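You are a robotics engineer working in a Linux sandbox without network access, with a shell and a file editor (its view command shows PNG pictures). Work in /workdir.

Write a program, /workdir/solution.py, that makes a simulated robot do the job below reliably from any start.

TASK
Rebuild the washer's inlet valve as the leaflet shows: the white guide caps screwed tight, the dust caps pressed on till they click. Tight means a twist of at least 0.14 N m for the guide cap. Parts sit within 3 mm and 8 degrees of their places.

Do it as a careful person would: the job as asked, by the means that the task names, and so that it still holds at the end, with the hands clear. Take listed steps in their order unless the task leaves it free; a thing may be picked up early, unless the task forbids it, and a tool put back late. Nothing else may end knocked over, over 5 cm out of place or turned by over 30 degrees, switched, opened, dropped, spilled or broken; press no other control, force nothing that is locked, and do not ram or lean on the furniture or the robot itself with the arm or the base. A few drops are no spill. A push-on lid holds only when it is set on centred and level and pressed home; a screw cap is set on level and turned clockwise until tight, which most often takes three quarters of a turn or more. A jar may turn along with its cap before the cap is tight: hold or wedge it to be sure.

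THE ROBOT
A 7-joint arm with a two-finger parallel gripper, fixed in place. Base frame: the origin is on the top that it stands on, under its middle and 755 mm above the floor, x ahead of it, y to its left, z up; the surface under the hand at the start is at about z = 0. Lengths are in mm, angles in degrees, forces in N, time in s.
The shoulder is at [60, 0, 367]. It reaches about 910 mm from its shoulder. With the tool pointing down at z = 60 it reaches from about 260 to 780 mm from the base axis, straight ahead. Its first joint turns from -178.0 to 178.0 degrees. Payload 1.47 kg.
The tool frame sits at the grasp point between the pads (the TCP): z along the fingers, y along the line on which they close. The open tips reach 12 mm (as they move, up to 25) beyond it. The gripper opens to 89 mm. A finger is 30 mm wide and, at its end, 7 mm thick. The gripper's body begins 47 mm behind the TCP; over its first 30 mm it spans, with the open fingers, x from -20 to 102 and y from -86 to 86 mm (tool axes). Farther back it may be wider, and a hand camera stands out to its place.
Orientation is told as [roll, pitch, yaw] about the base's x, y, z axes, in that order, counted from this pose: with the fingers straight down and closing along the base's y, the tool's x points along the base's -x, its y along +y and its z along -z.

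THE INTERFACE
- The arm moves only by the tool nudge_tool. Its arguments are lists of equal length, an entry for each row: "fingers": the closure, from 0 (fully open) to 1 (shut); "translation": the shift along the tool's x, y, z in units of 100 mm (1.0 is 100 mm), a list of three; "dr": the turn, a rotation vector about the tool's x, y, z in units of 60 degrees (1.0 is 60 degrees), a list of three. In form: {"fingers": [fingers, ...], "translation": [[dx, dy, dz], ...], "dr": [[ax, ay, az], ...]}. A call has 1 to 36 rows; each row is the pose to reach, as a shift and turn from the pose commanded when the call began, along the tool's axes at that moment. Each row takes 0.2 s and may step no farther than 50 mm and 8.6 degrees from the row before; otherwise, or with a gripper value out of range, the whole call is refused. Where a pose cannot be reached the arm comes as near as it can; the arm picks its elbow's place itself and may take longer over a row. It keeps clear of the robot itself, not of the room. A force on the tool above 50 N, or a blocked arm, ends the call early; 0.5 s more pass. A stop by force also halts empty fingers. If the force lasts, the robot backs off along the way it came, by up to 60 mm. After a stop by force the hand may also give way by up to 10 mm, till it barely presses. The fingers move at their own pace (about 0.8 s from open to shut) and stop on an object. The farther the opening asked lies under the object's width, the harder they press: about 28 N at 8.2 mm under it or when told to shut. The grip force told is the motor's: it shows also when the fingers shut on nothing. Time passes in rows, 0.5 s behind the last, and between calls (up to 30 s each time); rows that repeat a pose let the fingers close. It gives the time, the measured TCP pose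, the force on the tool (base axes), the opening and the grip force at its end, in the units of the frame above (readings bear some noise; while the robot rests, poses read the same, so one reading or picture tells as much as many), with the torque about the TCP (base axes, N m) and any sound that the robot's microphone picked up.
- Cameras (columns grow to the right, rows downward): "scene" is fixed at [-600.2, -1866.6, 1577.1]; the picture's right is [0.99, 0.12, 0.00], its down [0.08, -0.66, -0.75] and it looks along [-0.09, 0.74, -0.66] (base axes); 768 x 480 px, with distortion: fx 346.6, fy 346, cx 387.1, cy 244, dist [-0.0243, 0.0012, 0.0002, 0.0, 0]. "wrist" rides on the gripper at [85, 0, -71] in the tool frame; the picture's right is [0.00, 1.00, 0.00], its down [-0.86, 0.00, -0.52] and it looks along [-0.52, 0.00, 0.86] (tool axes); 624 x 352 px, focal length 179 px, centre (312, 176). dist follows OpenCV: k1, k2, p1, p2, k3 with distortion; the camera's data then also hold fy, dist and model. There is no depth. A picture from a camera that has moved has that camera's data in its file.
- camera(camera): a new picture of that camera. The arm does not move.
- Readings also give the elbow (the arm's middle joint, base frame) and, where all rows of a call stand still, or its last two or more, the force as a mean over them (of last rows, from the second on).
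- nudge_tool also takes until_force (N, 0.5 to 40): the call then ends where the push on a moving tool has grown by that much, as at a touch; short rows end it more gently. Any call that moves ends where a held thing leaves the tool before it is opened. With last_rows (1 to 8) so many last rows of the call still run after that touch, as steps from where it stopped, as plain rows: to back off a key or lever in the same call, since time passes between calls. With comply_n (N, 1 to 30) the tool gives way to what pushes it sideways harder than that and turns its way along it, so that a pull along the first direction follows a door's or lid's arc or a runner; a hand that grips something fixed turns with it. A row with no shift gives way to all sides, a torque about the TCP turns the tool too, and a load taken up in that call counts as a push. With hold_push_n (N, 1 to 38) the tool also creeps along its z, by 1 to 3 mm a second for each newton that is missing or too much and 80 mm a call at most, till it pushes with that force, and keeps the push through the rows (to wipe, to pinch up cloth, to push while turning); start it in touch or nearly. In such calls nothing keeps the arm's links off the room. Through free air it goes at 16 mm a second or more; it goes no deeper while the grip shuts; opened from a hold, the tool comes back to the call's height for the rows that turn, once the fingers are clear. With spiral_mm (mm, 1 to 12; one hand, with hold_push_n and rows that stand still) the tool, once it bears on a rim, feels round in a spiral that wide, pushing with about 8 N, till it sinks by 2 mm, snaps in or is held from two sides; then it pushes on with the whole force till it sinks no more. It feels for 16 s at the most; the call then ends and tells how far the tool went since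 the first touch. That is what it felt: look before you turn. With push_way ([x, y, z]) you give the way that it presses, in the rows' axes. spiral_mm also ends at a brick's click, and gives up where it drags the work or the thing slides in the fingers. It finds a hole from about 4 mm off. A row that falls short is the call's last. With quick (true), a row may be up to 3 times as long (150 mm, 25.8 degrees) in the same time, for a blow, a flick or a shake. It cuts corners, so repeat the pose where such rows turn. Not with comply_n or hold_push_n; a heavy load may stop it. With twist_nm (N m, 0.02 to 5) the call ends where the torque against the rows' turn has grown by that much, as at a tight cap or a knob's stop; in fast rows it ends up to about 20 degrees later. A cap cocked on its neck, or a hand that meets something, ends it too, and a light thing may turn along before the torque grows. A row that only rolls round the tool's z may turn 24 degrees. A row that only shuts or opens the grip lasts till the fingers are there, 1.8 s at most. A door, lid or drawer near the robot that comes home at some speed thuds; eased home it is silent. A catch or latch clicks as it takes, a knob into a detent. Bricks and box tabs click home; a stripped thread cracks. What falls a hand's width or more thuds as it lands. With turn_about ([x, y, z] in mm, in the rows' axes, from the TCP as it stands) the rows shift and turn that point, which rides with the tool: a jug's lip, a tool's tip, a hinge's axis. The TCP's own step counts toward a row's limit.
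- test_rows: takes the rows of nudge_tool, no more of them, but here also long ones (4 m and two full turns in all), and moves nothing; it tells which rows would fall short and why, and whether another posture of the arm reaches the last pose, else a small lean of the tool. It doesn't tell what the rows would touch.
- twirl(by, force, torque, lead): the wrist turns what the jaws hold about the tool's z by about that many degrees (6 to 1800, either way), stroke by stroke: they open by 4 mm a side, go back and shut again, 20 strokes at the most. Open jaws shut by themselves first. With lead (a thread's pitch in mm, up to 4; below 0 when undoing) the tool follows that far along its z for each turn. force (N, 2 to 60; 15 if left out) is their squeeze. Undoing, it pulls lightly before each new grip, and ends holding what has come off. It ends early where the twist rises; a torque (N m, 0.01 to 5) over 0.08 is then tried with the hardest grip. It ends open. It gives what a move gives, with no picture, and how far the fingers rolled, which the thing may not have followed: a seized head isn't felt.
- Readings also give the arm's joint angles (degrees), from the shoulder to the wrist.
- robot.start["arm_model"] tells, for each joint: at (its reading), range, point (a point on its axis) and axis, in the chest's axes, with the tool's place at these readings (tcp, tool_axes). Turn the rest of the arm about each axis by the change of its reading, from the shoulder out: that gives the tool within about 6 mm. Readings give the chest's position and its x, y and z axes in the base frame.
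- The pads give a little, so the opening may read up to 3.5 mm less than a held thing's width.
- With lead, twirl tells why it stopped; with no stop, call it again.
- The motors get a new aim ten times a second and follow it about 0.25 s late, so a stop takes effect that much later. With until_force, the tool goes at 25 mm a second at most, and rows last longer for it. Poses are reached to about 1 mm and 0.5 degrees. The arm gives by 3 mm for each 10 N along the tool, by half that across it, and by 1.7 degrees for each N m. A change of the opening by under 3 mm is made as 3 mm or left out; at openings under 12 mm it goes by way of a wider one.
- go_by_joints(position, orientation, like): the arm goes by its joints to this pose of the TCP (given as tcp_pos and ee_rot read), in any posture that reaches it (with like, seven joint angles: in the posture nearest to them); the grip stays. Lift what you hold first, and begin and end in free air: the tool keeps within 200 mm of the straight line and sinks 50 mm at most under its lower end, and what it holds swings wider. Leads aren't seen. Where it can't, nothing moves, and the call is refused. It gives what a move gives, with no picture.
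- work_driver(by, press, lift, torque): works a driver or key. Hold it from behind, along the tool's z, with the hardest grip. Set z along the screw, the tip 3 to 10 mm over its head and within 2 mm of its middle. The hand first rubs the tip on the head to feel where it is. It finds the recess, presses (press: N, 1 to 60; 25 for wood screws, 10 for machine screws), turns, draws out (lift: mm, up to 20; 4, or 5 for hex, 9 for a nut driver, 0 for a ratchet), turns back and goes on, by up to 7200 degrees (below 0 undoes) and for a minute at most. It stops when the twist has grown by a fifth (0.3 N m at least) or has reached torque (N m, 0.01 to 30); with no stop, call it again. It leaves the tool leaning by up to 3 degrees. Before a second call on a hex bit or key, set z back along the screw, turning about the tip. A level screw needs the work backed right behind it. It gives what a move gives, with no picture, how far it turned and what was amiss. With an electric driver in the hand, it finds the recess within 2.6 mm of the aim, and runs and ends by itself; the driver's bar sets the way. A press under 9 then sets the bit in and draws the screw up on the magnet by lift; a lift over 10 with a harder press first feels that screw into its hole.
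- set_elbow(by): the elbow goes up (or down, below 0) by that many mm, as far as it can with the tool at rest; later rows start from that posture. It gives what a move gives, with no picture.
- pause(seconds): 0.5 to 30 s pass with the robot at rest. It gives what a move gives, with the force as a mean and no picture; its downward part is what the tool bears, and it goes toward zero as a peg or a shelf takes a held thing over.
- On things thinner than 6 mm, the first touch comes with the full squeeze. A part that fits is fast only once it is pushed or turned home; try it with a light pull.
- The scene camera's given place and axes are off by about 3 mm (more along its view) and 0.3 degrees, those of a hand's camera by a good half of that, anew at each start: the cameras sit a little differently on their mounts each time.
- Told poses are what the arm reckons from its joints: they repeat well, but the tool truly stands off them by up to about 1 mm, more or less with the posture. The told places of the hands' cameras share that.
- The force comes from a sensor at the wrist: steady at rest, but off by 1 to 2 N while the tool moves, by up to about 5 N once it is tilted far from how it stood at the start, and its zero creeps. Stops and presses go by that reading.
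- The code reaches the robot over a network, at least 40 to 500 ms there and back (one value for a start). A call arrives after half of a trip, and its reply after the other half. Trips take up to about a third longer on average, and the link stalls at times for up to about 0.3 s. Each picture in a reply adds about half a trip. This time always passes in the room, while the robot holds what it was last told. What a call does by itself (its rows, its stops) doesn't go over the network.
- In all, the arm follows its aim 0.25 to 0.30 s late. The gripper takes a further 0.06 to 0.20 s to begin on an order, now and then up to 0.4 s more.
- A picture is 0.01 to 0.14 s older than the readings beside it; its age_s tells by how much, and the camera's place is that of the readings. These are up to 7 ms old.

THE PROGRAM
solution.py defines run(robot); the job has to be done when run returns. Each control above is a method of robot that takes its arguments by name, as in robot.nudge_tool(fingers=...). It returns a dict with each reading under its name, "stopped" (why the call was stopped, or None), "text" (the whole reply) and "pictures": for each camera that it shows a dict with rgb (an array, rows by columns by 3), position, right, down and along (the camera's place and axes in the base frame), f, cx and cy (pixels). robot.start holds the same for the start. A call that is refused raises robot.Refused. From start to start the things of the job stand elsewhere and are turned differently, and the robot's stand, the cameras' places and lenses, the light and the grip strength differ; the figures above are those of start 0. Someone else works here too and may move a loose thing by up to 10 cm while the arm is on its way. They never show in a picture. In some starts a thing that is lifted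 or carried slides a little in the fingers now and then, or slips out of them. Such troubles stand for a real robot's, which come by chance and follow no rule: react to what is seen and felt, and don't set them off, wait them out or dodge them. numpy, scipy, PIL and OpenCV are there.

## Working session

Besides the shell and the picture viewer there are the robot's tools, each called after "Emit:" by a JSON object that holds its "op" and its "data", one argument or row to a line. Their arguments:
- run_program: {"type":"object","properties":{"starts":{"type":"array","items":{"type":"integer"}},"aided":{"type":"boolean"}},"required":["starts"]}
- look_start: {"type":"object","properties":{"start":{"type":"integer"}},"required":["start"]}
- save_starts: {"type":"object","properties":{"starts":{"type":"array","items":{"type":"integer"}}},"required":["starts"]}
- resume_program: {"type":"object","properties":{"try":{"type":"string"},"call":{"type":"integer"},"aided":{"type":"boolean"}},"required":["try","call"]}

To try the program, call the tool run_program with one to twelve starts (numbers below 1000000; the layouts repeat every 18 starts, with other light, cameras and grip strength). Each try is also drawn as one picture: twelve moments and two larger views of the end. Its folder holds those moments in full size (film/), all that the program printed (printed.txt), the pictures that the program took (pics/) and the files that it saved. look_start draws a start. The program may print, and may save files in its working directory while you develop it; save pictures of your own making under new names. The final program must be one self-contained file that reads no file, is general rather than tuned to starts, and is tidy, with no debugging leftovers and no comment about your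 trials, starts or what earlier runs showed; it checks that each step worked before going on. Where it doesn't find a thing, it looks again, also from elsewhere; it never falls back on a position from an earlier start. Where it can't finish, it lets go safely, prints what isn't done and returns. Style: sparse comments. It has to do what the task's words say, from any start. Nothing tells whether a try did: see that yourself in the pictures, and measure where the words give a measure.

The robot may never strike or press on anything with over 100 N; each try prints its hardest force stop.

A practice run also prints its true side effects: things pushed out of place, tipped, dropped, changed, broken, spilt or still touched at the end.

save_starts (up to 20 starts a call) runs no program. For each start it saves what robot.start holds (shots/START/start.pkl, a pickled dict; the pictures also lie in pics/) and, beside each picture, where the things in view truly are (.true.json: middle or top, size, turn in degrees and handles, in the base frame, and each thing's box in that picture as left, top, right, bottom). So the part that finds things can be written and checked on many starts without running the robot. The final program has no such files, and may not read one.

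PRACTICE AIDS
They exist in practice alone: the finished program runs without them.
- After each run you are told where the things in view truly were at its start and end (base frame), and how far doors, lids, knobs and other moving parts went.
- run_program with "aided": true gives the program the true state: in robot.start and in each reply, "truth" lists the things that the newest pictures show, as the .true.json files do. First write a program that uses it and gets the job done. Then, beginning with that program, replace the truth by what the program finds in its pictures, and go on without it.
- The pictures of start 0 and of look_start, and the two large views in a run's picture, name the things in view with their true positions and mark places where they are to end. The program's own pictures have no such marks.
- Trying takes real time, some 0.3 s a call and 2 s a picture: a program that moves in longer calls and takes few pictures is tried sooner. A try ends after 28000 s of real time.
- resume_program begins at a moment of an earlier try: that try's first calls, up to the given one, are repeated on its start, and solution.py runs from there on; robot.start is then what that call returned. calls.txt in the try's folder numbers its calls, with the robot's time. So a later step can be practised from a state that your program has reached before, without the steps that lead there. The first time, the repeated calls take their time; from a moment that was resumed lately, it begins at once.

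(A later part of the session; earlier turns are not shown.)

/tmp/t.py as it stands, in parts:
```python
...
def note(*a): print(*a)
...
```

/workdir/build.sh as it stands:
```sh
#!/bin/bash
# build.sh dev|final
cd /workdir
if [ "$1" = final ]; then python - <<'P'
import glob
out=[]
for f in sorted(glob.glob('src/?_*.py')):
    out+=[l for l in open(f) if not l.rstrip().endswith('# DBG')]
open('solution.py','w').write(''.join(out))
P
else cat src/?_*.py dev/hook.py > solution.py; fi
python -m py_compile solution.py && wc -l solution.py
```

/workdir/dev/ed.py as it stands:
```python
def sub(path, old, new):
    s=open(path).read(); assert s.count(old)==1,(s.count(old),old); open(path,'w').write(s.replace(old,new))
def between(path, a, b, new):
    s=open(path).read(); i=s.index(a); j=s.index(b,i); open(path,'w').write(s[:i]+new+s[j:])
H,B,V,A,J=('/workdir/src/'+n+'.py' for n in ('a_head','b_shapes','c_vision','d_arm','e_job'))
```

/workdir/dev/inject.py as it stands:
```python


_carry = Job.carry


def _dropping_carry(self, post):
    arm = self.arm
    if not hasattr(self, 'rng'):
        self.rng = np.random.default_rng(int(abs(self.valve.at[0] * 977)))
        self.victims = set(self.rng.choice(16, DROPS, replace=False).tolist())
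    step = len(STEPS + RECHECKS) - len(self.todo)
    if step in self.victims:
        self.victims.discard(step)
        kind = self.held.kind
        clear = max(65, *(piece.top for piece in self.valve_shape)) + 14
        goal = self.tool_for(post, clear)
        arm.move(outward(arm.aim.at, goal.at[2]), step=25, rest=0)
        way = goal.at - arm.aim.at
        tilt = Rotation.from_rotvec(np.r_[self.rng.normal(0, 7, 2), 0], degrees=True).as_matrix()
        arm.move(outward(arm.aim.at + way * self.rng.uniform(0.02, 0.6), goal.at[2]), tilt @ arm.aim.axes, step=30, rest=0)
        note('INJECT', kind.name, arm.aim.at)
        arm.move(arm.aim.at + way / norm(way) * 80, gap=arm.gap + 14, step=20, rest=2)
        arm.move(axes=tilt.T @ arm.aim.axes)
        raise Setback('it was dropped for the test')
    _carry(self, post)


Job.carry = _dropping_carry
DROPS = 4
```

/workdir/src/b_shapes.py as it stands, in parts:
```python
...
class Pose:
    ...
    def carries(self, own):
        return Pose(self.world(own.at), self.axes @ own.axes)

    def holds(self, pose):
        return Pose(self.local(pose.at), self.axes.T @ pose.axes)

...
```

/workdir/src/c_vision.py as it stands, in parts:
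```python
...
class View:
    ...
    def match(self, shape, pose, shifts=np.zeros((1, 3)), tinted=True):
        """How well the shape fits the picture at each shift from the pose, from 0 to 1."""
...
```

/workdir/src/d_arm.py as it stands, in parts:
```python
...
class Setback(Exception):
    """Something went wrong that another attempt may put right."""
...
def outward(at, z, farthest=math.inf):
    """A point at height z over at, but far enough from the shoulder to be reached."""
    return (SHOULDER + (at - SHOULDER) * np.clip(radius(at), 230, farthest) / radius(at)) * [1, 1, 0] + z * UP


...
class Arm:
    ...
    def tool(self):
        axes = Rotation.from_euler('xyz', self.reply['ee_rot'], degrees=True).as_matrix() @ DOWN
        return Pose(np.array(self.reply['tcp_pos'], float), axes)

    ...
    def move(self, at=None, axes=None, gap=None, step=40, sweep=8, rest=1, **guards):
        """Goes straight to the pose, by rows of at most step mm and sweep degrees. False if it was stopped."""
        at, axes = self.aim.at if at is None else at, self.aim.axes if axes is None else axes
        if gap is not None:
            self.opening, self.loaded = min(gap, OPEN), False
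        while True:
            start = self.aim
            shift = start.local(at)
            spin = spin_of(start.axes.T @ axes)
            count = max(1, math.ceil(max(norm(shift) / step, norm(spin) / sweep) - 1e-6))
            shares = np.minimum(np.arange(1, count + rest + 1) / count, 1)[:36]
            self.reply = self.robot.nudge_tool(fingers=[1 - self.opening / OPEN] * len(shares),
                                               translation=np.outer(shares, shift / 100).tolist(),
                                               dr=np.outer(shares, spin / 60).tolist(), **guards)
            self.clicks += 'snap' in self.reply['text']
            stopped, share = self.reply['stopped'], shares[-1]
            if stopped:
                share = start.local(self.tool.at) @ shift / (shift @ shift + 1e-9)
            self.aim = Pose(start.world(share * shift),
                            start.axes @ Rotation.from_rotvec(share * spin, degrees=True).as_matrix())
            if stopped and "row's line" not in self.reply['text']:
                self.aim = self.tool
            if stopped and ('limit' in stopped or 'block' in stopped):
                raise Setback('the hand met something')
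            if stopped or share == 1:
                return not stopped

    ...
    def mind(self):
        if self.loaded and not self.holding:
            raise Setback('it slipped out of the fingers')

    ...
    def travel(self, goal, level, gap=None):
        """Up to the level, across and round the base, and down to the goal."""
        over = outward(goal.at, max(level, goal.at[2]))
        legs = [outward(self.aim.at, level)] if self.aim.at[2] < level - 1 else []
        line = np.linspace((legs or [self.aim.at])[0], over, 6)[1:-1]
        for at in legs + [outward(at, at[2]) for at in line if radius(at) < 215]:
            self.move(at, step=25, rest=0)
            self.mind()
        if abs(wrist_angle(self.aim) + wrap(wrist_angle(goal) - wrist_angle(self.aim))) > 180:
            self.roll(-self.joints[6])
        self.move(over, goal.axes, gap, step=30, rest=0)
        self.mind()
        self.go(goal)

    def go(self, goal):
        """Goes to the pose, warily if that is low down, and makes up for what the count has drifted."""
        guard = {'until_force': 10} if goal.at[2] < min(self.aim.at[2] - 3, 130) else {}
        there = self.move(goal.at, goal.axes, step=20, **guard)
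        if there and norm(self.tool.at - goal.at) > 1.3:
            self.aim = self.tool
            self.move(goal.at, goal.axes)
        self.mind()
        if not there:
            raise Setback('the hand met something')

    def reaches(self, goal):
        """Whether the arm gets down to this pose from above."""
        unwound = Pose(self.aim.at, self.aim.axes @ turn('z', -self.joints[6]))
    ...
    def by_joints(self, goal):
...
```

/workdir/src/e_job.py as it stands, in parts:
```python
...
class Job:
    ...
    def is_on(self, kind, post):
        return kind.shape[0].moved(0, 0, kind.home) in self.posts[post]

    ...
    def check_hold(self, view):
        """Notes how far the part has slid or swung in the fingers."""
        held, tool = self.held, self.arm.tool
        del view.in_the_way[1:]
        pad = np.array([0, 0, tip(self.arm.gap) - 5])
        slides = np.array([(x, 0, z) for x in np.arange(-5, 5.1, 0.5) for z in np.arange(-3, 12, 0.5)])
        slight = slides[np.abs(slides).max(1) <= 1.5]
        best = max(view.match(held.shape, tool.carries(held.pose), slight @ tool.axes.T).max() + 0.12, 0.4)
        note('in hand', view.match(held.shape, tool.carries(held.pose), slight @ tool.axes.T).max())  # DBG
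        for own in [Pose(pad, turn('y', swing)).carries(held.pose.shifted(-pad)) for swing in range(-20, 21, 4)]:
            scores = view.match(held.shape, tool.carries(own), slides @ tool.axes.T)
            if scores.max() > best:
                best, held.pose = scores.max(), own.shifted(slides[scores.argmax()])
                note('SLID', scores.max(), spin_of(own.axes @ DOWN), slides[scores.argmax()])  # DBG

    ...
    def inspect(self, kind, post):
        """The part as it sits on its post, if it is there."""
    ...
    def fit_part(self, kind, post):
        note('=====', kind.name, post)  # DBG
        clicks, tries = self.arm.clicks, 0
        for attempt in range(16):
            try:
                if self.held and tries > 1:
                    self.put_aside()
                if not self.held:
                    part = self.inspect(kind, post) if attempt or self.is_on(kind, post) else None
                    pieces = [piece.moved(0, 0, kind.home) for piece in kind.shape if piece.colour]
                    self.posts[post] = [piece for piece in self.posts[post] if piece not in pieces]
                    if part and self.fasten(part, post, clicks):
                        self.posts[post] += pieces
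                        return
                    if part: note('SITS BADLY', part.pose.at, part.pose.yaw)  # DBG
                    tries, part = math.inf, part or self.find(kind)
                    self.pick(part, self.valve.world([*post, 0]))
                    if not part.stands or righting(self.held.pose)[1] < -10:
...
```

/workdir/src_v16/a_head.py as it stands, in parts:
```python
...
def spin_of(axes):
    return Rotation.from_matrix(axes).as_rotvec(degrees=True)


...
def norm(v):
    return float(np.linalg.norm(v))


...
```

```bash
cd /workdir; cat src/c_vision.py; cat dev/lib.py | head -60; grep -l "SLID" runs/*/log.txt
```

```text
# ---------------------------------------------------------------- vision

TINTS = {'steel': (0.03, -0.02), 'ivory': (0.10, -0.20), 'green': (-0.40, -0.42), 'wood': (0.52, -0.38),
         'red': (1.00, -0.10), 'yellow': (0.16, -1.00), 'blue': (-0.45, 0.42)}


def sample(image, uv, method=cv2.INTER_LINEAR):
    uv = uv.astype(np.float32)
    return cv2.remap(image, uv[..., 0], uv[..., 1], method, borderMode=cv2.BORDER_REPLICATE)


class View:
    """A wrist picture, prepared for matching shapes against its edges and colours."""

    def __init__(self, picture, tool, gap, mount):
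        self.told = Pose(np.array(picture['position'], float), Rotation.from_matrix(
            np.array([picture['right'], picture['down'], picture['along']], float).T).as_matrix())
        self.f, self.centre = picture['f'], np.array([picture['cx'], picture['cy']]) - 0.5
        self.remount(mount)
        self.in_the_way = [(finger_blocks(gap - 0.6) + [Block((-87, -110, -150), (30, 110, -45))], tool)]

        rgb = picture['rgb'].astype(np.float32)
        self.size = np.array(rgb.shape[1::-1])
        rgb = cv2.GaussianBlur(rgb, (0, 0), 0.6)
        grey = rgb.mean(2)
        level = cv2.GaussianBlur(grey, (0, 0), 5)[..., None] + 25
        gy, gx = (g / level for g in np.gradient(rgb, axis=(0, 1)))
        self.tensor = np.dstack([(gx * gx).mean(2), (gx * gy).mean(2), (gy * gy).mean(2)])
        self.rgb, self.level = rgb, level[..., 0]
        tint = np.log((rgb[..., ::2] + 8) / (rgb[..., 1:2] + 8))
        far = np.array([((tint - np.float32(t)) ** 2).sum(2) for t in TINTS.values()])
        near = np.exp((far.min(0) - far) / 0.06)
        self.colour = dict(zip(TINTS, near / near.sum(0)))
        plain = self.colour['steel'] + self.colour['ivory']
        bright = (grey + 8) / (cv2.GaussianBlur(grey, (0, 0), 9) + 8)
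        self.colour.update(thing=1 - self.colour['green'] - self.colour['wood'],
                           steel=plain * np.clip(5 * bright - 1.5, 0, 1), ivory=plain * np.clip(4 * bright - 3, 0, 1),
                           white=plain * np.clip(3 * bright - 1.7, 0, 1), black=np.clip(3.8 - 4 * bright, 0, 1))

    def remount(self, mount):
        self.camera = Pose(self.told.world(mount[:3]),
                           self.told.axes @ Rotation.from_rotvec(mount[3:], degrees=True).as_matrix())

    def project(self, points):
        q = self.camera.local(points)
        return self.centre + self.f * q[..., :2] / np.maximum(q[..., 2:], 1)

    def grain(self, point):
        """The size of a pixel at this point."""
        return max(self.camera.local(point)[2], 60) / self.f

    def sees(self, points):
        uv = self.project(points)
        seen = ((uv > 3) & (uv < self.size - 4)).all(1)
        for shape, pose in self.in_the_way:
            seen &= ~hidden(shape, pose, self.camera.at, points)
        return seen

    def tint(self, colour, points):
        """How much of this colour is seen, as a mean over each row of points."""
        return sample(self.colour[colour], self.project(points)).mean(1)

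    def floor(self, colour, xs, ys, z):
        """How much of this colour is seen on a level grid."""
        grid = np.stack(np.meshgrid(xs, ys, [z], indexing='ij'), -1)[:, :, 0]
        share = sample(self.colour[colour], self.project(grid))
        share[share > 0.1] *= self.sees(grid[share > 0.1])
        return share

    def outline(self, shape, pose, pitch):
        """The edge points that face the camera, their normals in the picture, and which of them are in view."""
        eye = self.camera.at
        points, along = map(np.concatenate, zip(*(e for piece in shape for e in piece.edges(pose.local(eye), pitch))))
        points, along = pose.world(points), along @ pose.axes.T
        front = ~hidden(shape, pose, eye, points)
        points, along = points[front], along[front]
        normals = (self.project(points + 0.1 * along) - self.project(points))[:, ::-1] * [-1, 1]
        return points, normals / (np.linalg.norm(normals, axis=1, keepdims=True) + 1e-9), self.sees(points)

    def skin(self, shape, pose):
        """Surface points in view, by their colour."""
        eye, found = self.camera.at, {}
        for points, out, colour in (face for piece in shape for face in piece.faces()):
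            points = pose.world(points)
            facing = (out @ pose.axes.T) @ (eye - pose.at) > 0.3 * norm(eye - pose.at)
            found.setdefault(colour, []).append(points[facing])
        for colour, points in found.items():
            points = np.concatenate(points)
            points = points[~hidden(shape, pose, eye, points) & self.sees(points)]
            if len(points) > 2:
                yield colour, points

    def match(self, shape, pose, shifts=np.zeros((1, 3)), tinted=True):
        """How well the shape fits the picture at each shift from the pose, from 0 to 1."""
        size = sum(piece.r for piece in shape if isinstance(piece, Round))
        points, n, seen = self.outline(shape, pose, max(1.5 * self.grain(pose.at), min(size / 10, 3)))
        if seen.sum() < np.clip(0.4 * len(seen), 8, 60):
            return np.zeros(len(shifts))
        points, n = points[seen], n[seen]
        tensor = sample(self.tensor, self.project(points + shifts[:, None]))
        across = np.maximum((tensor * np.c_[n[:, 0] ** 2, 2 * n[:, 0] * n[:, 1], n[:, 1] ** 2]).sum(2), 0)
        total = tensor[..., 0] + tensor[..., 2]
        edge = ((2 * across - total) / (total + 1e-5) * np.sqrt(total) / (np.sqrt(total) + 0.04)).mean(1)
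        tints = [self.tint(colour, spots + shifts[:, None]) for colour, spots in self.skin(shape, pose) if tinted]
        return np.maximum(edge, 0) * np.prod(np.add(tints, 0.15) / 1.15, axis=0) ** (1 / max(len(tints), 1))

    def scan(self, shape, pose, reach, step, heart=None):
        """The match on a level grid round the pose: the grid's x, its y, and the matches.

        Given a point at the shape's heart, it skips the places where that is hidden or shows bare floor.
        """
        xs, ys = (np.arange(-r, r + step / 2, step) for r in np.broadcast_to(reach, 2))
        scores, worth = np.zeros((len(xs), len(ys))), np.ones((len(xs), len(ys)), bool)
        if heart is not None:
            worth = self.floor('thing', heart[0] + xs, heart[1] + ys, heart[2]) > 0.3
        for rows in np.array_split(np.arange(len(xs)), math.ceil(len(xs) * step / 42)):
            for columns in np.array_split(np.arange(len(ys)), math.ceil(len(ys) * step / 42)):
                i, j = np.argwhere(worth[np.ix_(rows, columns)]).T + np.c_[[rows[0], columns[0]]]
                if len(i):
                    grid = np.c_[xs[i], ys[j], 0 * i]
                    scores[i, j] = self.match(shape, pose.shifted(grid.mean(0)), grid - grid.mean(0))
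        return pose.at[0] + xs, pose.at[1] + ys, scores

    def edges_near(self, shape, pose, reach):
        """For points of the outline: the point, its normal, the edge found within reach pixels, and a weight."""
        points, n, seen = self.outline(shape, pose, 1.2 * self.grain(pose.at))
        points, n = points[seen], n[seen]
        if not len(points):
            return points, n, n, np.zeros(0)
        uv = self.project(points)
        t = np.arange(-reach - 0.75, reach + 0.8, 0.25)
        line = sample(self.rgb, uv[:, None] + n[:, None] * t[:, None], cv2.INTER_CUBIC)
        slope, t = np.linalg.norm(line[:, 4:] - line[:, :-4], axis=2), t[2:-2]
        a, b, c = slope[:, :-2], slope[:, 1:-1], slope[:, 2:]
        crests = b * (b >= a) * (b > c)
        k = (crests * np.exp(-0.5 * (t[1:-1] / reach) ** 2)).argmax(1)
        a, b, c, crest = (m[np.arange(len(k)), k] for m in (a, b, c, crests))
        offset = t[k + 1] + 0.125 * np.clip((a - c) / np.minimum(a - 2 * b + c, -1e-6), -2, 2)
        strength = crest / sample(self.level, uv[None])[0]
        return points, n, uv + n * offset[:, None], np.clip(strength / 0.15 - 0.25, 0, 1)


def fit(views, shape, place, x, slack, reaches=(1.5, 1.25, 1.0)):
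    """Adjusts x, within about slack, until the shape at place(x) lies on the edges in the views."""
    start = x = np.array(x, float)
    for reach in reaches:
        pose = place(x)
        seen = [view.edges_near(shape, pose, reach) for view in views]
        own = [pose.local(points) for points, *_ in seen]

        def misses(x):
            now = place(x)
            return np.concatenate([((view.project(now.world(points)) - uv) * n).sum(1) * weight
                                   for view, points, (_, n, uv, weight) in zip(views, own, seen)]
                                  + [0.3 * (x - start) / slack])

        x = least_squares(misses, x, loss='cauchy', f_scale=0.35).x
    return x


def settle(view, shape, pose, turns=False):
    """The pose, shifted on the level (and turned) to lie on the edges nearby."""
    def place(x):
        return pose.shifted([x[0], x[1], 0], x[2] * turns)

    return place(fit([view], shape, place, [0, 0, 0], [3, 3, 6]))


def locate(view, shape, pose, reach, step=0.6):
    """The best pose of the shape within reach of this one on the level, and its match."""
    xs, ys, scores = view.scan(shape, pose, reach, step)
    i, j = np.unravel_index(scores.argmax(), scores.shape)
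    return settle(view, shape, Pose(np.array([xs[i], ys[j], pose.at[2]]), pose.axes)), scores[i, j]


def peaks(xs, ys, scores, apart, least):
    size = 2 * int(apart / (xs[1] - xs[0])) + 1
    i, j = np.nonzero((scores == maximum_filter(scores, size)) & (scores > least))
    return sorted(zip(scores[i, j], xs[i], ys[j]), reverse=True)


import pickle,sys,glob,time
for f in ('a_head','b_shapes','c_vision'): exec(compile(open(f'/workdir/src/{f}.py').read(),f,'exec'))
np.set_printoptions(precision=2,suppress=True,linewidth=200)
def rot(rpy): return Rotation.from_euler('xyz', rpy, degrees=True).as_matrix() @ DOWN
def load(run): return pickle.load(open(f'/workdir/runs/{run}/shots.pkl','rb'))
def mk(r,mount=np.zeros(6)):
    v=View(r['pictures']['wrist'],Pose(np.array(r['tcp_pos']),rot(r['ee_rot'])),r['finger_gap'],mount); v.raw=r['pictures']['wrist']['rgb']; return v
def draw(v,items,s=5,pad=8,pitch=1.5):
    U=[]
    for shape,pose in items:
        p,n,seen=v.outline(shape,pose,pitch); U.append(v.project(p[seen]))
    A=np.concatenate(U)
    if not len(A): return np.zeros((10,10,3),np.uint8)
    lo=np.maximum(A.min(0)-pad,0).astype(int); hi=np.minimum(A.max(0)+pad+1,[624,352]).astype(int)
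    if s>20: s=s/max(hi-lo)
    im=cv2.resize(v.raw[lo[1]:hi[1],lo[0]:hi[0]],None,fx=s,fy=s,interpolation=cv2.INTER_CUBIC)
    for u,c in zip(U,[(255,0,255),(0,255,255),(255,255,0)]*20):
        for p in u:
            q=(p-lo+.5)*s-.5; cv2.circle(im,(int(round(q[0])),int(round(q[1]))),1,c,-1)
    return im[::-1,::-1]
def tile(ims,out='/workdir/v/a.png',W=1500):
    rows=[];cur=[];w=0
    for i in ims:
        if cur and w+i.shape[1]>W: rows.append(cur);cur=[];w=0
        cur.append(i);w+=i.shape[1]+3
    rows.append(cur)
    H=sum(max(i.shape[0] for i in r)+3 for r in rows); W=max(sum(i.shape[1]+3 for i in r) for r in rows)
    O=np.zeros((H,W,3),np.uint8);y=0
    for r in rows:
        x=0
        for i in r: O[y:y+i.shape[0],x:x+i.shape[1]]=i; x+=i.shape[1]+3
        y+=max(i.shape[0] for i in r)+3
    cv2.imwrite(out,O[...,::-1])
def shape_of(n):
    if 'coil' in n: return coil(n.split()[0])
    if 'dust' in n: return dust_cap(n.split()[0])
    return {'valve diaphragm':DIAPHRAGM,'steel plunger':PLUNGER,'guide cap':GUIDE_CAP,'inlet screen':SCREEN}.get(n)
def tpose(t):
    p=upright(*t['centre'][:2],t['foot_top_z'][0],t['yaw'])
    if 'coil' in t['name']: p.at=p.world([0,-1.6,0]).round()
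    return p
RUNS=['007_start2','008_start3','008_start4','008_start7','008_start11']
BARE=[SEAT.moved(*s,0) for s in SEATS]+[INLET.moved(*s,0) for s in INLETS]+[PLATE]
def crop(v,P,half,n=240):
    d=np.array(P,float)-v.camera.at; L=np.linalg.norm(d); d/=L
    r=np.cross(d,[0,0,1]); r/=np.linalg.norm(r); dn=np.cross(d,r)
    a,b=np.meshgrid(np.linspace(-half,half,n),np.linspace(-half,half,n))
    uv=v.project(np.array(P)+a[...,None]*r+b[...,None]*dn).astype(np.float32)
    return cv2.remap(v.raw,uv[...,0],uv[...,1],cv2.INTER_LANCZOS4)
import re
def logof(run): return open(f'/workdir/runs/{run}/log.txt').read().split('\n')
def mount_of(run):
    l=[l for l in logof(run) if 'calibration' in l][0]
    return np.array(l.split('[')[1].split(']')[0].split(),float)[3:]
def nears(run,word):
    S=dict(load(run))
    for l in logof(run):
        if ' near ' in l and word in l: yield int(l.split()[0][1:]),S,l
def nearest(r,word,xy=None):
    xy=r['tcp_pos'][:2] if xy is None else xy
runs/012_start24/log.txt
runs/019_start49/log.txt
```

```bash
cd /workdir; cat src/b_shapes.py; grep -h "in hand" runs/01[4-9]*/log.txt | awk '{print $4}' | sort -n | uniq -c | head -30
```

```text
# ---------------------------------------------------------------- shapes

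@dataclass(frozen=True)
class Round:
    """An upright cylinder, with openings of radius hole (top) and bore (bottom)."""
    r: float
    lo: float
    hi: float
    colour: str
    hole: float = 0.0
    bore: float = 0.0
    face: str = ''
    rim_only: bool = False
    x: float = 0.0
    y: float = 0.0

    def moved(self, x, y, z):
        return replace(self, x=self.x + x, y=self.y + y, lo=self.lo + z, hi=self.hi + z)

    @property
    def top(self):
        return self.hi

    def ring(self, r, z, t):
        return np.c_[self.x + r * np.cos(t), self.y + r * np.sin(t), z + 0 * t]

    def edges(self, eye, pitch):
        circles = [(self.r, self.hi), (self.hole, self.hi)]
        if not self.rim_only:
            circles += [(self.r, self.lo), (self.bore, self.lo)]
        for r, z in circles:
            if r:
                t = np.linspace(0, 2 * np.pi, max(10, int(2 * np.pi * r / pitch)), endpoint=False)
                yield self.ring(r, z, t), np.c_[-np.sin(t), np.cos(t), 0 * t]
        away = math.hypot(eye[0] - self.x, eye[1] - self.y)
        if away > 1.2 * self.r and not self.rim_only:
            z = np.arange(self.lo + pitch / 2, self.hi, pitch)
            for side in (-1, 1):
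                t = math.atan2(eye[1] - self.y, eye[0] - self.x) + side * math.acos(self.r / away)
                yield self.ring(self.r, z, t + 0 * z), np.tile(UP, (len(z), 1))

    def faces(self):
        t = np.linspace(0, 2 * np.pi, 12, endpoint=False)
        up = np.tile(UP, (12, 1))
        yield self.ring((self.hole + self.r) / 2, self.hi, t), up, self.face or self.colour
        if not self.rim_only:
            yield self.ring((self.bore + self.r) / 2, self.lo, t), -up, self.face or self.colour
            t = np.linspace(0, 6 * np.pi, 40, endpoint=False)
            z = self.lo + (self.hi - self.lo) * np.linspace(0.2, 0.8, 40)
            yield self.ring(self.r, z, t), np.c_[np.cos(t), np.sin(t), 0 * t], self.colour

    def hides(self, eye, rays):
        o = eye[:2] - [self.x, self.y]
        a, b = (rays[:, :2] ** 2).sum(1) + 1e-9, rays[:, :2] @ o

        def within(r):
            root = np.sqrt(np.maximum(b * b - a * (o @ o - r * r), 0))
            return (-b - root) / a, (-b + root) / a

        slab = (np.array([[self.lo + 0.3], [self.hi - 0.3]]) - eye[2]) / rays[:, 2]
        enter, leave = within(self.r - 0.3)
        enter = np.maximum(np.maximum(enter, slab.min(0)), 0)
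        leave = np.minimum(np.minimum(leave, slab.max(0)), 1)
        first, last = within(min(self.hole, self.bore) + 0.3)
        return (leave > enter) & ((first > enter) | (last < leave))


@dataclass(frozen=True)
class Block:
    lo: tuple
    hi: tuple
    colour: str = ''
    rim_only: bool = False

    def moved(self, x, y, z):
        return replace(self, lo=tuple(np.add(self.lo, (x, y, z))), hi=tuple(np.add(self.hi, (x, y, z))))

    @property
    def top(self):
        return self.hi[2]

    def edges(self, eye, pitch):
        for k in range(3):
            run = np.arange(self.lo[k] + pitch / 2, self.hi[k], pitch * (3 if self.rim_only else 1))
            for a in (self.lo, self.hi):
                for b in (self.lo, self.hi):
                    points = np.empty((len(run), 3))
                    points[:, k], points[:, k - 1], points[:, k - 2] = run, a[k - 1], b[k - 2]
                    if self.rim_only:
                        points = points[points[:, 2] == self.hi[2]]
                    yield points, np.tile(np.eye(3)[k], (len(points), 1))

    def faces(self):
        middle, size = np.add(self.lo, self.hi) / 2, np.subtract(self.hi, self.lo)
        spread = np.array([[1, 1, 1], [1, -1, -1], [-1, 1, -1], [-1, -1, 1]]) * size / 4
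        for out in np.r_[np.eye(3), -np.eye(3)] if self.colour else ():
            yield middle + out * size / 2 + spread * (out == 0), np.tile(out, (4, 1)), self.colour

    def hides(self, eye, rays):
        a, b = (np.add(self.lo, 0.3) - eye) / rays, (np.subtract(self.hi, 0.3) - eye) / rays
        return np.minimum(np.maximum(a, b).min(1), 1) > np.maximum(np.minimum(a, b).max(1), 0)


@dataclass
class Pose:
    at: np.ndarray
    axes: np.ndarray

    @property
    def yaw(self):
        return math.degrees(math.atan2(self.axes[1, 0], self.axes[0, 0]))

    @property
    def tilt(self):
        return math.degrees(math.acos(np.clip(self.axes[2, 2], -1, 1)))

    def world(self, points):
        return np.asarray(points, float) @ self.axes.T + self.at

    def local(self, points):
        return (np.asarray(points, float) - self.at) @ self.axes

    def carries(self, own):
        return Pose(self.world(own.at), self.axes @ own.axes)

    def holds(self, pose):
        return Pose(self.local(pose.at), self.axes.T @ pose.axes)

    def shifted(self, by, yaw=0.0):
        return Pose(self.at + by, turn('z', yaw) @ self.axes)


def upright(x, y, z, yaw=0.0):
    return Pose(np.array([x, y, z], float), turn('z', yaw))


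def hidden(shape, pose, eye, points):
    rays = (points - eye) @ pose.axes + 1e-7
    return np.any([piece.hides(pose.local(eye), rays) for piece in shape], axis=0)


def rims(shape, pose):
    """Points along all edges of the shape."""
    return pose.world(np.concatenate([points for piece in shape for points, _ in piece.edges((999, 0, 0), 3)]))


def finger_blocks(gap):
    """Pad, rib, knuckle and linkage of both fingers, in the tool's frame."""
    return [Block((-width, min(y), -60), (width, max(y), tip(gap) - front))
            for width, thick, front in ((15, 7, 0), (8, 13.5, 11), (18, 16, 38), (18, 45, 52))
            for y in ((gap / 2, gap / 2 + thick), (-gap / 2, -gap / 2 - thick))]


def clearance(tool, gap, points):
    """The least distance between the hand and the points."""
    points = tool.local(points)
    return min(np.linalg.norm(np.maximum(np.maximum(block.lo - points, points - block.hi), 0), axis=1).min()
               for block in finger_blocks(gap) + PALM)


def room_to_shut(tool, gap, points):
    """The clearance, up to 5 mm, while the fingers shut from this gap."""
    return min(5, clearance(tool, gap, points), clearance(tool, max(gap - 14, 0), points))


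def lowest(tool, gap):
    """The height of the hand's lowest corner."""
    return min(tool.world(list(product(*zip(block.lo, block.hi))))[:, 2].min() for block in finger_blocks(gap) + PALM)


def coil(colour):
    return [Round(15.6, 0, 27.9, colour, 8.5, 8.5, 'steel'), Round(8.5, 0, 27.8, colour, 7, 7, rim_only=True),
            Block((-8.8, 12, 8.5), (8.8, 19, 18.5), colour),
            Block((-4.8, 19, 10.5), (-4.2, 24, 16.5)), Block((4.2, 19, 10.5), (4.8, 24, 16.5))]


def dust_cap(colour):
    return [Round(15.8, 0, 37.4, colour, bore=13.4)]


LENS = (85, 0, -71)
PALM = [Block((-20, -86, -77), (40, 86, -47)), Block((-40, -86, -160), (40, 86, -77)),
        Block((40, -50, -130), (104, 50, -60)), Block((-50, -50, -330), (50, 50, -160))]
DIAPHRAGM = [Round(10, 1.2, 2.9, 'black'), Round(7, 2.9, 15.7, 'white', 4.4)]
PLUNGER = [Round(4.2, 0, 29, 'steel')]
HOLDER = Round(8.7, 0, 11.4, 'green', 4.9, 4.9)
GUIDE_CAP = [Round(19.2, 0.5, 28, 'white', bore=15.5), Round(6.6, 28, 60, 'white')]
SCREEN = [Round(8.9, 1, 8.7, 'steel'), Block((-5.9, -1.4, 8.7), (5.9, 1.4, 21.3), 'black')]
FALLEN_SCREEN = [Round(8.9, 0, 9, 'steel'), Block((-5.9, -1.4, 9), (5.9, 1.4, 21.7), 'thing')]

SEATS = [(-64, -20), (0, -20), (64, -20)]
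INLETS = [(-36, 45), (36, 45)]
SEAT = Round(15, 20, 45.3, 'ivory', 10.4, 10.4, rim_only=True)
INLET = Round(13, 20, 56, 'ivory', 9.4, 9.4, rim_only=True)
PLATE = Block((-99.3, -67.5, 0), (99.3, 67.5, 8.5), rim_only=True)
TRAY = Block((-109, -109, 0), (109, 109, 12))


      3 0.00
      1 0.06
      1 0.24
      1 0.25
      2 0.26
      1 0.28
      3 0.31
      1 0.32
      1 0.33
      4 0.34
      2 0.35
      3 0.36
      4 0.37
      2 0.38
      4 0.39
      6 0.40
      6 0.41
      6 0.42
      8 0.43
      5 0.44
      6 0.45
     11 0.46
     14 0.47
     16 0.48
     10 0.49
     11 0.50
     12 0.51
      5 0.52
      6 0.53
      5 0.54
```

```bash
cd /workdir; sed -n 58,84p runs/019_start49/log.txt | cut -c1-250; grep -h -i "force" runs/019_start*/printed.txt | head; ls runs/019_start49
```

```text
#101 between 0.57 [-0.18 0.22 0.00]
#107    pic t178 [231.40 -362.80 101.00] gap 9.30 J [-30 21 -29 136 -6 33 -54] [valve diaphragm [226.00 -363.00 75.00] -58.00 0 67.00] [[[243.00 -298.00] -88.00]] ODD [[valve diaphragm [228.00 -363.00 52.00] -15.00 38]]
#107 valve [243.01 -298.62] -87.94 0.63
#107 in hand 0.36
#110 down 52.28 [0.00 0.00] [-0.50 -1.20 4.70]
#112 down 53.71 [-0.07 -0.18] [0.40 -0.70 -2.90]
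#114 down 54.86 [-0.41 0.12] [1.20 -0.60 -5.00]
#116 down 54.27 [-0.02 -0.81] [0.90 -0.40 -4.40]
#118 down 52.87 [0.40 0.44] [1.40 -0.70 -3.70]
#120 down 52.47 [-0.96 -0.34] [0.80 -1.00 -2.60]
#122 down 52.47 [0.77 -0.72] [0.90 -0.60 -3.50]
#124 down 51.97 [-0.36 0.88] [0.50 0.40 0.70]
#126 down 53.17 [-0.62 -1.24] [1.60 -0.30 -4.20]
#128 down 53.06 [1.12 0.26] [1.40 -0.50 -5.60]
#130 down 52.27 [-1.32 0.34] [1.40 -0.50 -4.20]
#132 down 52.97 [0.53 -1.47] [1.40 -0.50 -5.00]
#134 down 52.36 [0.37 1.24] [1.30 -0.40 -4.80]
#136 down 51.77 [-1.42 -0.96] [1.20 -0.50 -3.80]
#138 down 52.97 [1.51 -0.53] [1.40 -0.40 -5.20]
#140 down 52.07 [-1.04 1.20] [1.50 -0.50 -5.00]
#142 down 52.16 [-0.30 -1.91] [1.40 -0.50 -5.00]
#144 down 52.26 [1.30 0.98] [1.60 -0.60 -5.50]
#146 down 49.47 [-1.93 -0.10] [1.70 -0.30 -3.40]
#148 down 50.37 [-1.67 -0.14] [1.70 -0.20 -4.50]
#150 down 51.56 [-2.01 0.16] [1.40 -0.60 -5.10]
#152 down 51.87 [-1.62 -0.78] [1.60 -0.60 -5.60]
#154 down 51.87 [-1.20 0.47] [1.50 -0.60 -5.20]
calls.txt
film
film.png
log.txt
pics
printed.txt
shots.pkl
solution.py
```

```bash
cd /workdir; cp -r src src_v19; cat > /tmp/e.py <<'P'
exec(open('/workdir/dev/ed.py').read())
sub(A,"""            stopped, share = self.reply['stopped'], shares[-1]
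""","""            stopped, short, share = self.reply['stopped'], 'out of reach' in self.reply['text'], shares[-1]
""")
sub(A,"""            if stopped and "row's line" not in self.reply['text']:
""","""            if short or stopped and "row's line" not in self.reply['text']:
""")
sub(A,"""            if stopped or share == 1:
""","""            if stopped or short or share == 1:
""")
sub(A,"""        self.move(over, goal.axes, gap, step=30, rest=0)
        self.mind()
        self.go(goal)
""","""        self.move(over, goal.axes, gap, step=30, rest=0)
        if not self.aim.is_near(Pose(over, goal.axes), 45, 10):     # it takes another posture
            self.move(outward(self.aim.at, 250) + [20, 0, 0])
            self.by_joints(Pose(outward(over, 250), goal.axes))
            self.move(over)
        self.mind()
        self.go(goal)
""")
sub(A,"""        if not there:
            raise Setback('the hand met something')
""","""        if not there:
            raise Setback('the hand met something')
        if goal.at[2] < 115 and not self.aim.is_near(goal, 5, 4):
            raise Setback('the arm did not get there')
""")
sub(B,"""    def shifted(self, by, yaw=0.0):
""","""    def is_near(self, pose, mm, degrees):
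        return norm(pose.at - self.at) < mm and norm(spin_of(self.holds(pose).axes)) < degrees

    def shifted(self, by, yaw=0.0):
""")
sub(J,"""        best = max(view.match(held.shape, tool.carries(held.pose), slight @ tool.axes.T).max() + 0.12, 0.4)
        note('in hand', view.match(held.shape, tool.carries(held.pose), slight @ tool.axes.T).max())  # DBG
""","""        unmoved = view.match(held.shape, tool.carries(held.pose), slight @ tool.axes.T).max()
        note('in hand', unmoved)  # DBG
        if not unmoved:     # the fingers hide it
            return
        best = max(unmoved + 0.12, 0.4)
""")
sub(J,"""                    part = self.inspect(kind, post) if attempt or self.is_on(kind, post) else None
""","""                    may_be_on = attempt or kind in self.dropped or self.is_on(kind, post)
                    part = self.inspect(kind, post) if may_be_on else None
""")
P
python /tmp/e.py && diff -r src src_v19; grep -h "in hand 0.0" runs/01[2-9]*/log.txt; grep -l "in hand 0.0" runs/*/log.txt; grep -B6 -A8 "in hand 0.0" runs/012_start24/log.txt | cut -c1-220
```

```text
diff -r src/b_shapes.py src_v19/b_shapes.py
129,131d128
<     def is_near(self, pose, mm, degrees):
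<         return norm(pose.at - self.at) < mm and norm(spin_of(self.holds(pose).axes)) < degrees
< 
diff -r src/d_arm.py src_v19/d_arm.py
82c82
<             stopped, short, share = self.reply['stopped'], 'out of reach' in self.reply['text'], shares[-1]
---
>             stopped, share = self.reply['stopped'], shares[-1]
87c87
<             if short or stopped and "row's line" not in self.reply['text']:
---
>             if stopped and "row's line" not in self.reply['text']:
91c91
<             if stopped or short or share == 1:
---
>             if stopped or share == 1:
134,137d133
<         if not self.aim.is_near(Pose(over, goal.axes), 45, 10):     # it takes another posture
<             self.move(outward(self.aim.at, 250) + [20, 0, 0])
<             self.by_joints(Pose(outward(over, 250), goal.axes))
<             self.move(over)
151,152d146
<         if goal.at[2] < 115 and not self.aim.is_near(goal, 5, 4):
<             raise Setback('the arm did not get there')
diff -r src/e_job.py src_v19/e_job.py
565,569c565,566
<         unmoved = view.match(held.shape, tool.carries(held.pose), slight @ tool.axes.T).max()
<         note('in hand', unmoved)  # DBG
<         if not unmoved:     # the fingers hide it
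<             return
<         best = max(unmoved + 0.12, 0.4)
---
>         best = max(view.match(held.shape, tool.carries(held.pose), slight @ tool.axes.T).max() + 0.12, 0.4)
>         note('in hand', view.match(held.shape, tool.carries(held.pose), slight @ tool.axes.T).max())  # DBG
718,719c715
<                     may_be_on = attempt or kind in self.dropped or self.is_on(kind, post)
<                     part = self.inspect(kind, post) if may_be_on else None
---
>                     part = self.inspect(kind, post) if attempt or self.is_on(kind, post) else None
#44 in hand 0.00
#96 in hand 0.00
#72 in hand 0.00
#100 in hand 0.00
#70 in hand 0.00
#75 in hand 0.00
#201 in hand 0.06
#50 in hand 0.00
runs/009_start2/log.txt
runs/010_start12/log.txt
runs/010_start15/log.txt
runs/010_start16/log.txt
runs/010_start18/log.txt
runs/010_start2/log.txt
runs/010_start6/log.txt
runs/010_start8/log.txt
runs/012_start21/log.txt
runs/012_start24/log.txt
runs/012_start26/log.txt
runs/014_start33/log.txt
runs/019_start49/log.txt
runs/019_start54/log.txt
#87    pic t157 [234.70 -20.00 73.90] gap 28.10 J [-18 -4 13 177 -1 17 -4] [valve diaphragm [230.00 -20.00 13.00] -90.00 0 5.00] [[[292.00 -233.00] -87.00]]  
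#87 near diaphragm 0.75 [229.56 -19.55 5.00] -90.00
#90    pic t160 [233.80 -20.10 39.20] gap 28.10 J [-14 11 0 174 -27 6 13] [valve diaphragm [230.00 -20.00 13.00] -90.00 0 5.00] [[[292.00 -233.00] -87.00]]  
#90 between 0.66 [-0.14 0.07 0.00]
#96    pic t170 [273.10 -169.60 102.10] gap 8.70 J [-36 1 0 161 -14 28 -23] [valve diaphragm [269.00 -169.00 75.00] -90.00 0 67.00] [[[292.00 -233.00] -87.00]]  
#96 valve [291.99 -233.06] -86.62 0.67
#96 in hand 0.00
#96 SLID 0.32 [-11.85 12.01 -89.42] [-4.50 0.00 4.50]
#98 down 43.21 [0.00 0.00] [-0.10 0.00 -0.10]
#100 down 42.61 [-0.01 0.00] [-0.10 0.30 -0.10]
#102 down 42.21 [-0.35 0.30] [0.20 0.10 0.10]
#104 down 42.01 [0.04 -0.63] [0.20 0.00 0.40]
#106 down 42.01 [0.07 -0.63] [0.20 0.10 0.00]
#108 down 41.91 [-0.26 -0.33] [0.10 0.20 0.30]
#110 down 41.71 [0.13 -1.27] [0.10 0.40 0.00]
```

```bash
cd /workdir; diff -r src src_v19 | grep -c '^<'; python3 - <<'P'
import glob,re,collections
D=collections.defaultdict(list)
for f in sorted(glob.glob('runs/01[4-9]*/log.txt')):
    kind=None; down=False
    for l in open(f):
        if '=====' in l: kind=' '.join(l.split('=====')[1].split('[')[0].split()[-2:]); kind=re.sub('red |blue |yellow ','',kind); down=False
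        if ' down ' in l: down=True
        if ' check ' in l: D[kind,down].append(float(l.split()[2]))
for k in sorted(D): v=sorted(D[k]); print(k,len(v),v[:8],'...',v[-8:])
P
```

```text
19
('coil', False) 22 [0.01, 0.02, 0.03, 0.03, 0.03, 0.04, 0.04, 0.39] ... [0.45, 0.45, 0.47, 0.47, 0.48, 0.48, 0.5, 0.54]
('coil', True) 59 [0.02, 0.03, 0.03, 0.03, 0.03, 0.03, 0.04, 0.05] ... [0.48, 0.48, 0.48, 0.49, 0.52, 0.52, 0.53, 0.55]
('diaphragm', False) 24 [0.08, 0.11, 0.14, 0.14, 0.14, 0.15, 0.15, 0.16] ... [0.18, 0.19, 0.19, 0.19, 0.19, 0.2, 0.21, 0.21]
('diaphragm', True) 50 [0.1, 0.17, 0.46, 0.47, 0.47, 0.47, 0.48, 0.48] ... [0.65, 0.65, 0.65, 0.66, 0.67, 0.68, 0.68, 0.7]
('dust cap', False) 12 [0.03, 0.03, 0.04, 0.04, 0.04, 0.04, 0.04, 0.04] ... [0.04, 0.04, 0.04, 0.04, 0.04, 0.04, 0.04, 0.05]
('dust cap', True) 61 [0.02, 0.03, 0.03, 0.03, 0.04, 0.04, 0.04, 0.04] ... [0.7, 0.71, 0.71, 0.71, 0.72, 0.72, 0.73, 0.73]
('guide cap', False) 4 [0.03, 0.04, 0.04, 0.09] ... [0.03, 0.04, 0.04, 0.09]
('guide cap', True) 86 [0.09, 0.1, 0.11, 0.11, 0.11, 0.12, 0.13, 0.16] ... [0.6, 0.6, 0.61, 0.61, 0.62, 0.63, 0.63, 0.64]
('plunger', False) 6 [0.0, 0.0, 0.0, 0.0, 0.0, 0.0] ... [0.0, 0.0, 0.0, 0.0, 0.0, 0.0]
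('plunger', True) 47 [0.0, 0.0, 0.2, 0.22, 0.24, 0.24, 0.25, 0.25] ... [0.4, 0.41, 0.41, 0.43, 0.44, 0.5, 0.52, 0.53]
('screen', False) 17 [0.0, 0.0, 0.0, 0.02, 0.02, 0.02, 0.03, 0.03] ... [0.04, 0.04, 0.04, 0.04, 0.05, 0.06, 0.06, 0.06]
('screen', True) 28 [0.0, 0.19, 0.27, 0.29, 0.29, 0.29, 0.3, 0.33] ... [0.43, 0.44, 0.44, 0.45, 0.46, 0.47, 0.47, 0.49]
```

```bash
cd /workdir; ./build.sh dev; cat dev/inject.py >> solution.py; python -m py_compile solution.py && echo ok
```

```text
1435 solution.py
ok
```

Emit:
{"op": "run_program", "data": {
  "starts": [53],
  "aided": true
}}

```text
start 53: the program ran to its end; ended at 605 s after 324 calls; force stops 0; side effects: none; picture: runs/020_start53/film.png
truly, at the start (base frame, mm): inlet valve body middle [270.0, -300.0, 28.0], turned -90.0 degrees; valve diaphragm middle [230.0, 60.0, 13.0], turned -90.0 degrees; steel plunger middle [290.0, 60.0, 20.0], turned -90.0 degrees; red solenoid coil middle [347.0, -595.0, 19.0], turned -90.0 degrees; valve diaphragm middle [230.0, -5.0, 13.0], turned -90.0 degrees; steel plunger middle [290.0, -5.0, 20.0], turned -90.0 degrees; yellow solenoid coil middle [347.0, -660.0, 19.0], turned -90.0 degrees; valve diaphragm middle [230.0, -70.0, 13.0], turned -90.0 degrees; steel plunger middle [290.0, -70.0, 20.0], turned -90.0 degrees; blue solenoid coil middle [347.0, -530.0, 19.0], turned -90.0 degrees; inlet screen middle [285.0, -560.0, 16.0], turned -90.0 degrees; inlet screen middle [285.0, -630.0, 16.0], turned -90.0 degrees; guide cap middle [350.0, 65.0, 35.0], turned -90.0 degrees; guide cap middle [350.0, -5.0, 35.0], turned -90.0 degrees; guide cap middle [350.0, -75.0, 35.0], turned -90.0 degrees; red dust cap middle [228.0, -630.0, 25.0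], turned -90.0 degrees
truly, at the end (base frame, mm): inlet valve body middle [270.0, -300.0, 28.0], turned -90.0 degrees; valve diaphragm middle [250.0, -364.0, 48.0], turned -90.0 degrees; steel plunger middle [290.0, 60.0, 20.0], turned -90.0 degrees; red solenoid coil middle [347.0, -595.0, 19.0], turned -90.0 degrees; valve diaphragm middle [250.0, -300.0, 48.0], turned -90.0 degrees; steel plunger middle [290.0, -5.0, 20.0], turned -90.0 degrees; yellow solenoid coil middle [347.0, -660.0, 19.0], turned -90.0 degrees; valve diaphragm middle [239.0, -162.0, 9.0], turned 84.0 degrees; steel plunger middle [290.0, -70.0, 20.0], turned -90.0 degrees; blue solenoid coil middle [347.0, -530.0, 19.0], turned -90.0 degrees; inlet screen middle [285.0, -560.0, 16.0], turned -90.0 degrees; inlet screen middle [285.0, -630.0, 16.0], turned -90.0 degrees; guide cap middle [350.0, 65.0, 35.0], turned -90.0 degrees; guide cap middle [350.0, -5.0, 35.0], turned -90.0 degrees; guide cap middle [350.0, -75.0, 35.0], turned -90.0 degrees; red dust cap middle [228.0, -630.0, 25.0], turned -90.0 degrees
Trying the diaphragm again: it was dropped for the test.
Trying the diaphragm again: the arm did not get there.
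Trying the diaphragm again: the hand met something.
Trying the diaphragm again: the hand met something.
Trying the diaphragm again: the hand met something.
Trying the diaphragm again: the hand met something.
Trying the diaphragm again: the hand met something.
Trying the diaphragm again: the hand met something.
Trying the diaphragm again: the hand met something.
Trying the diaphragm again: the hand met something.
Trying the diaphragm again: the hand met something.
Trying the diaphragm again: the hand met something.
Trying the diaphragm again: the hand met something.
Trying the diaphragm again: the hand met something.
Trying the diaphragm again: the hand met something.
Trying the diaphragm again: the hand met something.
Trying the diaphragm again: the hand met something.
Stopped: the diaphragm could not be fitted. Not done: diaphragm, plunger, guide cap, red coil, yellow coil, blue coil, screen, red dust cap, blue dust cap
t 604.8 calls 324 ['#72 SETBACK it was dropped for the test', '#137 ASIDE [445.97 236.80 0.00] [0.00 75.00 180.00] 44.20 6.11', '#143 SETBACK the arm did not get there', '#148 ASIDE [445.97 236.80 0.00] [-0.00 75.00 135.00] 44.20 6.11', '#153 SETBACK the hand met something', '#158 ASIDE [445.97 236.80 0.00] [-0.00 75.00 135.00] 44.20 6.11']
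```

```bash
cd /workdir; awk '{n=substr($1,2)+0; if(n>=118 && n<=185) print}' runs/020_start53/log.txt | sed -E 's/\.00//g' | cut -c1-270
```

```text
#118 reaches [228.30 -156.33 25.65] [0 0 -25.32] would fall short: row 3 (row 3: the arm would meet the robot's body; short by 14.0 mm and 0.0 degrees; no clear posture reaches the last pose from here; it does with the tool turned by [-14.0, 6.0, 0.0] degrees about the 
#119 reaches [228.73 -156.72 26.09] [0.38 1.27 -25.31] would fall short: row 3 (row 3: the arm would meet the robot's body; short by 11.0 mm and 0.0 degrees; no clear posture reaches the last pose from here; it does with the tool turned by [-14.0, 6.0, 0.0] degrees abou
#120 reaches [222.46 -153.57 28.68] [-0 -15 -25.32] would fall short: row 3 (row 3: the arm would meet the robot's body; short by 37.0 mm and 0.0 degrees; no clear posture reaches the last pose from here; it does with the tool turned by [-9.0, 28.0, -5.0] degrees about 
#121 reaches [222.88 -153.95 28.61] [0.39 -13.73 -25.41] would fall short: row 3 (row 3: the arm would meet the robot's body; short by 36.0 mm and 0.0 degrees; no clear posture reaches the last pose from here; it does with the tool turned by [-10.0, 28.0, -5.0] degrees 
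#122 reaches [234.14 -159.09 28.68] [0 15 -25.32] every row is in reach
#122 grasp -2.99 [0 15 -25.32] 34 [-16.72 0 14.25] None
#127    pic t246 [234 -158.90 63.60] gap 34.10 J [58 -36 -111 157 -63 46 -149] [valve diaphragm [239 -161 9] 82 105 -7] [[[270 -300] -90]] ODD [[valve diaphragm [239 -161 9] 82 105]]
#127 near diaphragm 0.49 [244.75 -163.98 10.59] -25.12
#130    pic t251 [233.10 -158.10 28.60] gap 34.10 J [67 -41 -123 154 -73 44 -143] [valve diaphragm [239 -161 9] 82 105 -7] [[[270 -300] -90]] ODD [[valve diaphragm [239 -161 9] 82 105]]
#130 between 0.54 [0.37 0.06 0]
#133 reaches [331.15 236.80 26.65] [0 75 180] would fall short: row 2, 3 (row 2: the arm would meet the robot's body; short by 221.0 mm and 62.0 degrees; no clear posture reaches the last pose from here; it does with the tool turned by [-5.0, -21.0, -20.0] degrees about
#134 reaches [335.49 167.28 26.65] [-0 75 135] would fall short: row 2, 3 (row 2: the arm would meet the robot's body; short by 21.0 mm and 16.0 degrees; another posture of the arm reaches the last pose)
#135 reaches [381.15 236.80 26.65] [0 75 180] would fall short: row 2, 3 (row 2: the arm would meet the robot's body; short by 182.0 mm and 48.0 degrees; no clear posture reaches the last pose from here; it does with the tool turned by [-3.0, 11.0, -10.0] degrees about 
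#136 reaches [385.49 167.28 26.65] [-0 75 135] would fall short: row 2, 3 (row 2: joint 1, 7 at its end (1 is at the shoulder); short by 19.0 mm and 14.0 degrees; another posture of the arm reaches the last pose)
#137 reaches [431.15 236.80 26.65] [0 75 180] every row is in reach
#137 ASIDE [445.97 236.80 0] [0 75 180] 44.20 6.11
#142 >> out of reach, approached as far as the arm can: row 3 (row 3: the arm would meet the robot's body; short by 15.0 mm and 0.0 degrees) [431.30 237.20 159.90] [431.30 236.80 119.20]
#143 >> out of reach, approached as far as the arm can: row 1 (row 1: the arm would meet the robot's body; short by 35.0 mm and 0.0 degrees) [431.30 236.80 119.20] [431.30 236.80 119.40]
#143 SETBACK the arm did not get there
#145 reaches [431.15 236.80 26.65] [0 75 180] would fall short: row 3 (row 3: the arm would meet the robot's body; short by 99.0 mm and 0.0 degrees; another posture of the arm reaches the last pose)
#146 reaches [381.15 236.80 26.65] [0 75 180] would fall short: row 2, 3 (row 2: the arm would meet the robot's body; short by 46.0 mm and 37.0 degrees; no clear posture reaches the last pose from here; it does with the tool turned by [-3.0, -11.0, -10.0] degrees about 
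#147 reaches [331.15 236.80 26.65] [0 75 180] would fall short: row 2, 3 (row 2: the arm would meet the robot's body; short by 96.0 mm and 39.0 degrees; no clear posture reaches the last pose from here; it does with the tool turned by [-5.0, -21.0, -20.0] degrees about 
#148 reaches [435.49 247.28 26.65] [-0 75 135] every row is in reach
#148 ASIDE [445.97 236.80 0] [-0 75 135] 44.20 6.11
#153 >> stopped in row 7: the arm was blocked; the commanded pose is now the measured one [435.10 247.10 159.80] [435.90 249.90 52.40]
#153 SETBACK the hand met something
#155 reaches [431.15 236.80 26.65] [0 75 180] would fall short: row 3 (row 3: the arm would meet the robot's body; short by 99.0 mm and 0.0 degrees; another posture of the arm reaches the last pose)
#156 reaches [381.15 236.80 26.65] [0 75 180] would fall short: row 2, 3 (row 2: the arm would meet the robot's body; short by 23.0 mm and 19.0 degrees; no clear posture reaches the last pose from here; it does with the tool turned by [-3.0, 11.0, -10.0] degrees about t
#157 reaches [331.15 236.80 26.65] [0 75 180] would fall short: row 2, 3 (row 2: the arm would meet the robot's body; short by 38.0 mm and 19.0 degrees; no clear posture reaches the last pose from here; it does with the tool turned by [0.0, -30.0, 0.0] degrees about the
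#158 reaches [435.49 247.28 26.65] [-0 75 135] every row is in reach
#158 ASIDE [445.97 236.80 0] [-0 75 135] 44.20 6.11
#165 >> stopped in row 4: the arm was blocked (forearm on something outside); the commanded pose is now the measured one [436.50 251.50 52.20] [436.60 252.80 51.30]
#165 SETBACK the hand met something
#167 reaches [431.15 236.80 26.65] [0 75 180] would fall short: row 3 (row 3: the arm would meet the robot's body; short by 99.0 mm and 0.0 degrees; another posture of the arm reaches the last pose)
#168 reaches [381.15 236.80 26.65] [0 75 180] would fall short: row 2, 3 (row 2: the arm would meet the robot's body; short by 24.0 mm and 19.0 degrees; no clear posture reaches the last pose from here; it does with the tool turned by [-3.0, 11.0, -10.0] degrees about t
#169 reaches [331.15 236.80 26.65] [0 75 180] would fall short: row 2, 3 (row 2: the arm would meet the robot's body; short by 39.0 mm and 19.0 degrees; no clear posture reaches the last pose from here; it does with the tool turned by [0.0, -30.0, 0.0] degrees about the
#170 reaches [435.49 247.28 26.65] [-0 75 135] every row is in reach
#170 ASIDE [445.97 236.80 0] [-0 75 135] 44.20 6.11
#175 >> stopped in row 7: the arm was blocked; the commanded pose is now the measured one [435.50 247.50 159.60] [435.80 250.80 51.30]
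#175 SETBACK the hand met something
#177 reaches [431.15 236.80 26.65] [0 75 180] would fall short: row 3 (row 3: the arm would meet the robot's body; short by 99.0 mm and 0.0 degrees; another posture of the arm reaches the last pose)
#178 reaches [381.15 236.80 26.65] [0 75 180] would fall short: row 2, 3 (row 2: the arm would meet the robot's body; short by 23.0 mm and 19.0 degrees; no clear posture reaches the last pose from here; it does with the tool turned by [-3.0, 11.0, -10.0] degrees about t
#179 reaches [331.15 236.80 26.65] [0 75 180] would fall short: row 2, 3 (row 2: the arm would meet the robot's body; short by 39.0 mm and 19.0 degrees; no clear posture reaches the last pose from here; it does with the tool turned by [0.0, -30.0, 0.0] degrees about the
#180 reaches [435.49 247.28 26.65] [-0 75 135] every row is in reach
#180 ASIDE [445.97 236.80 0] [-0 75 135] 44.20 6.11
```

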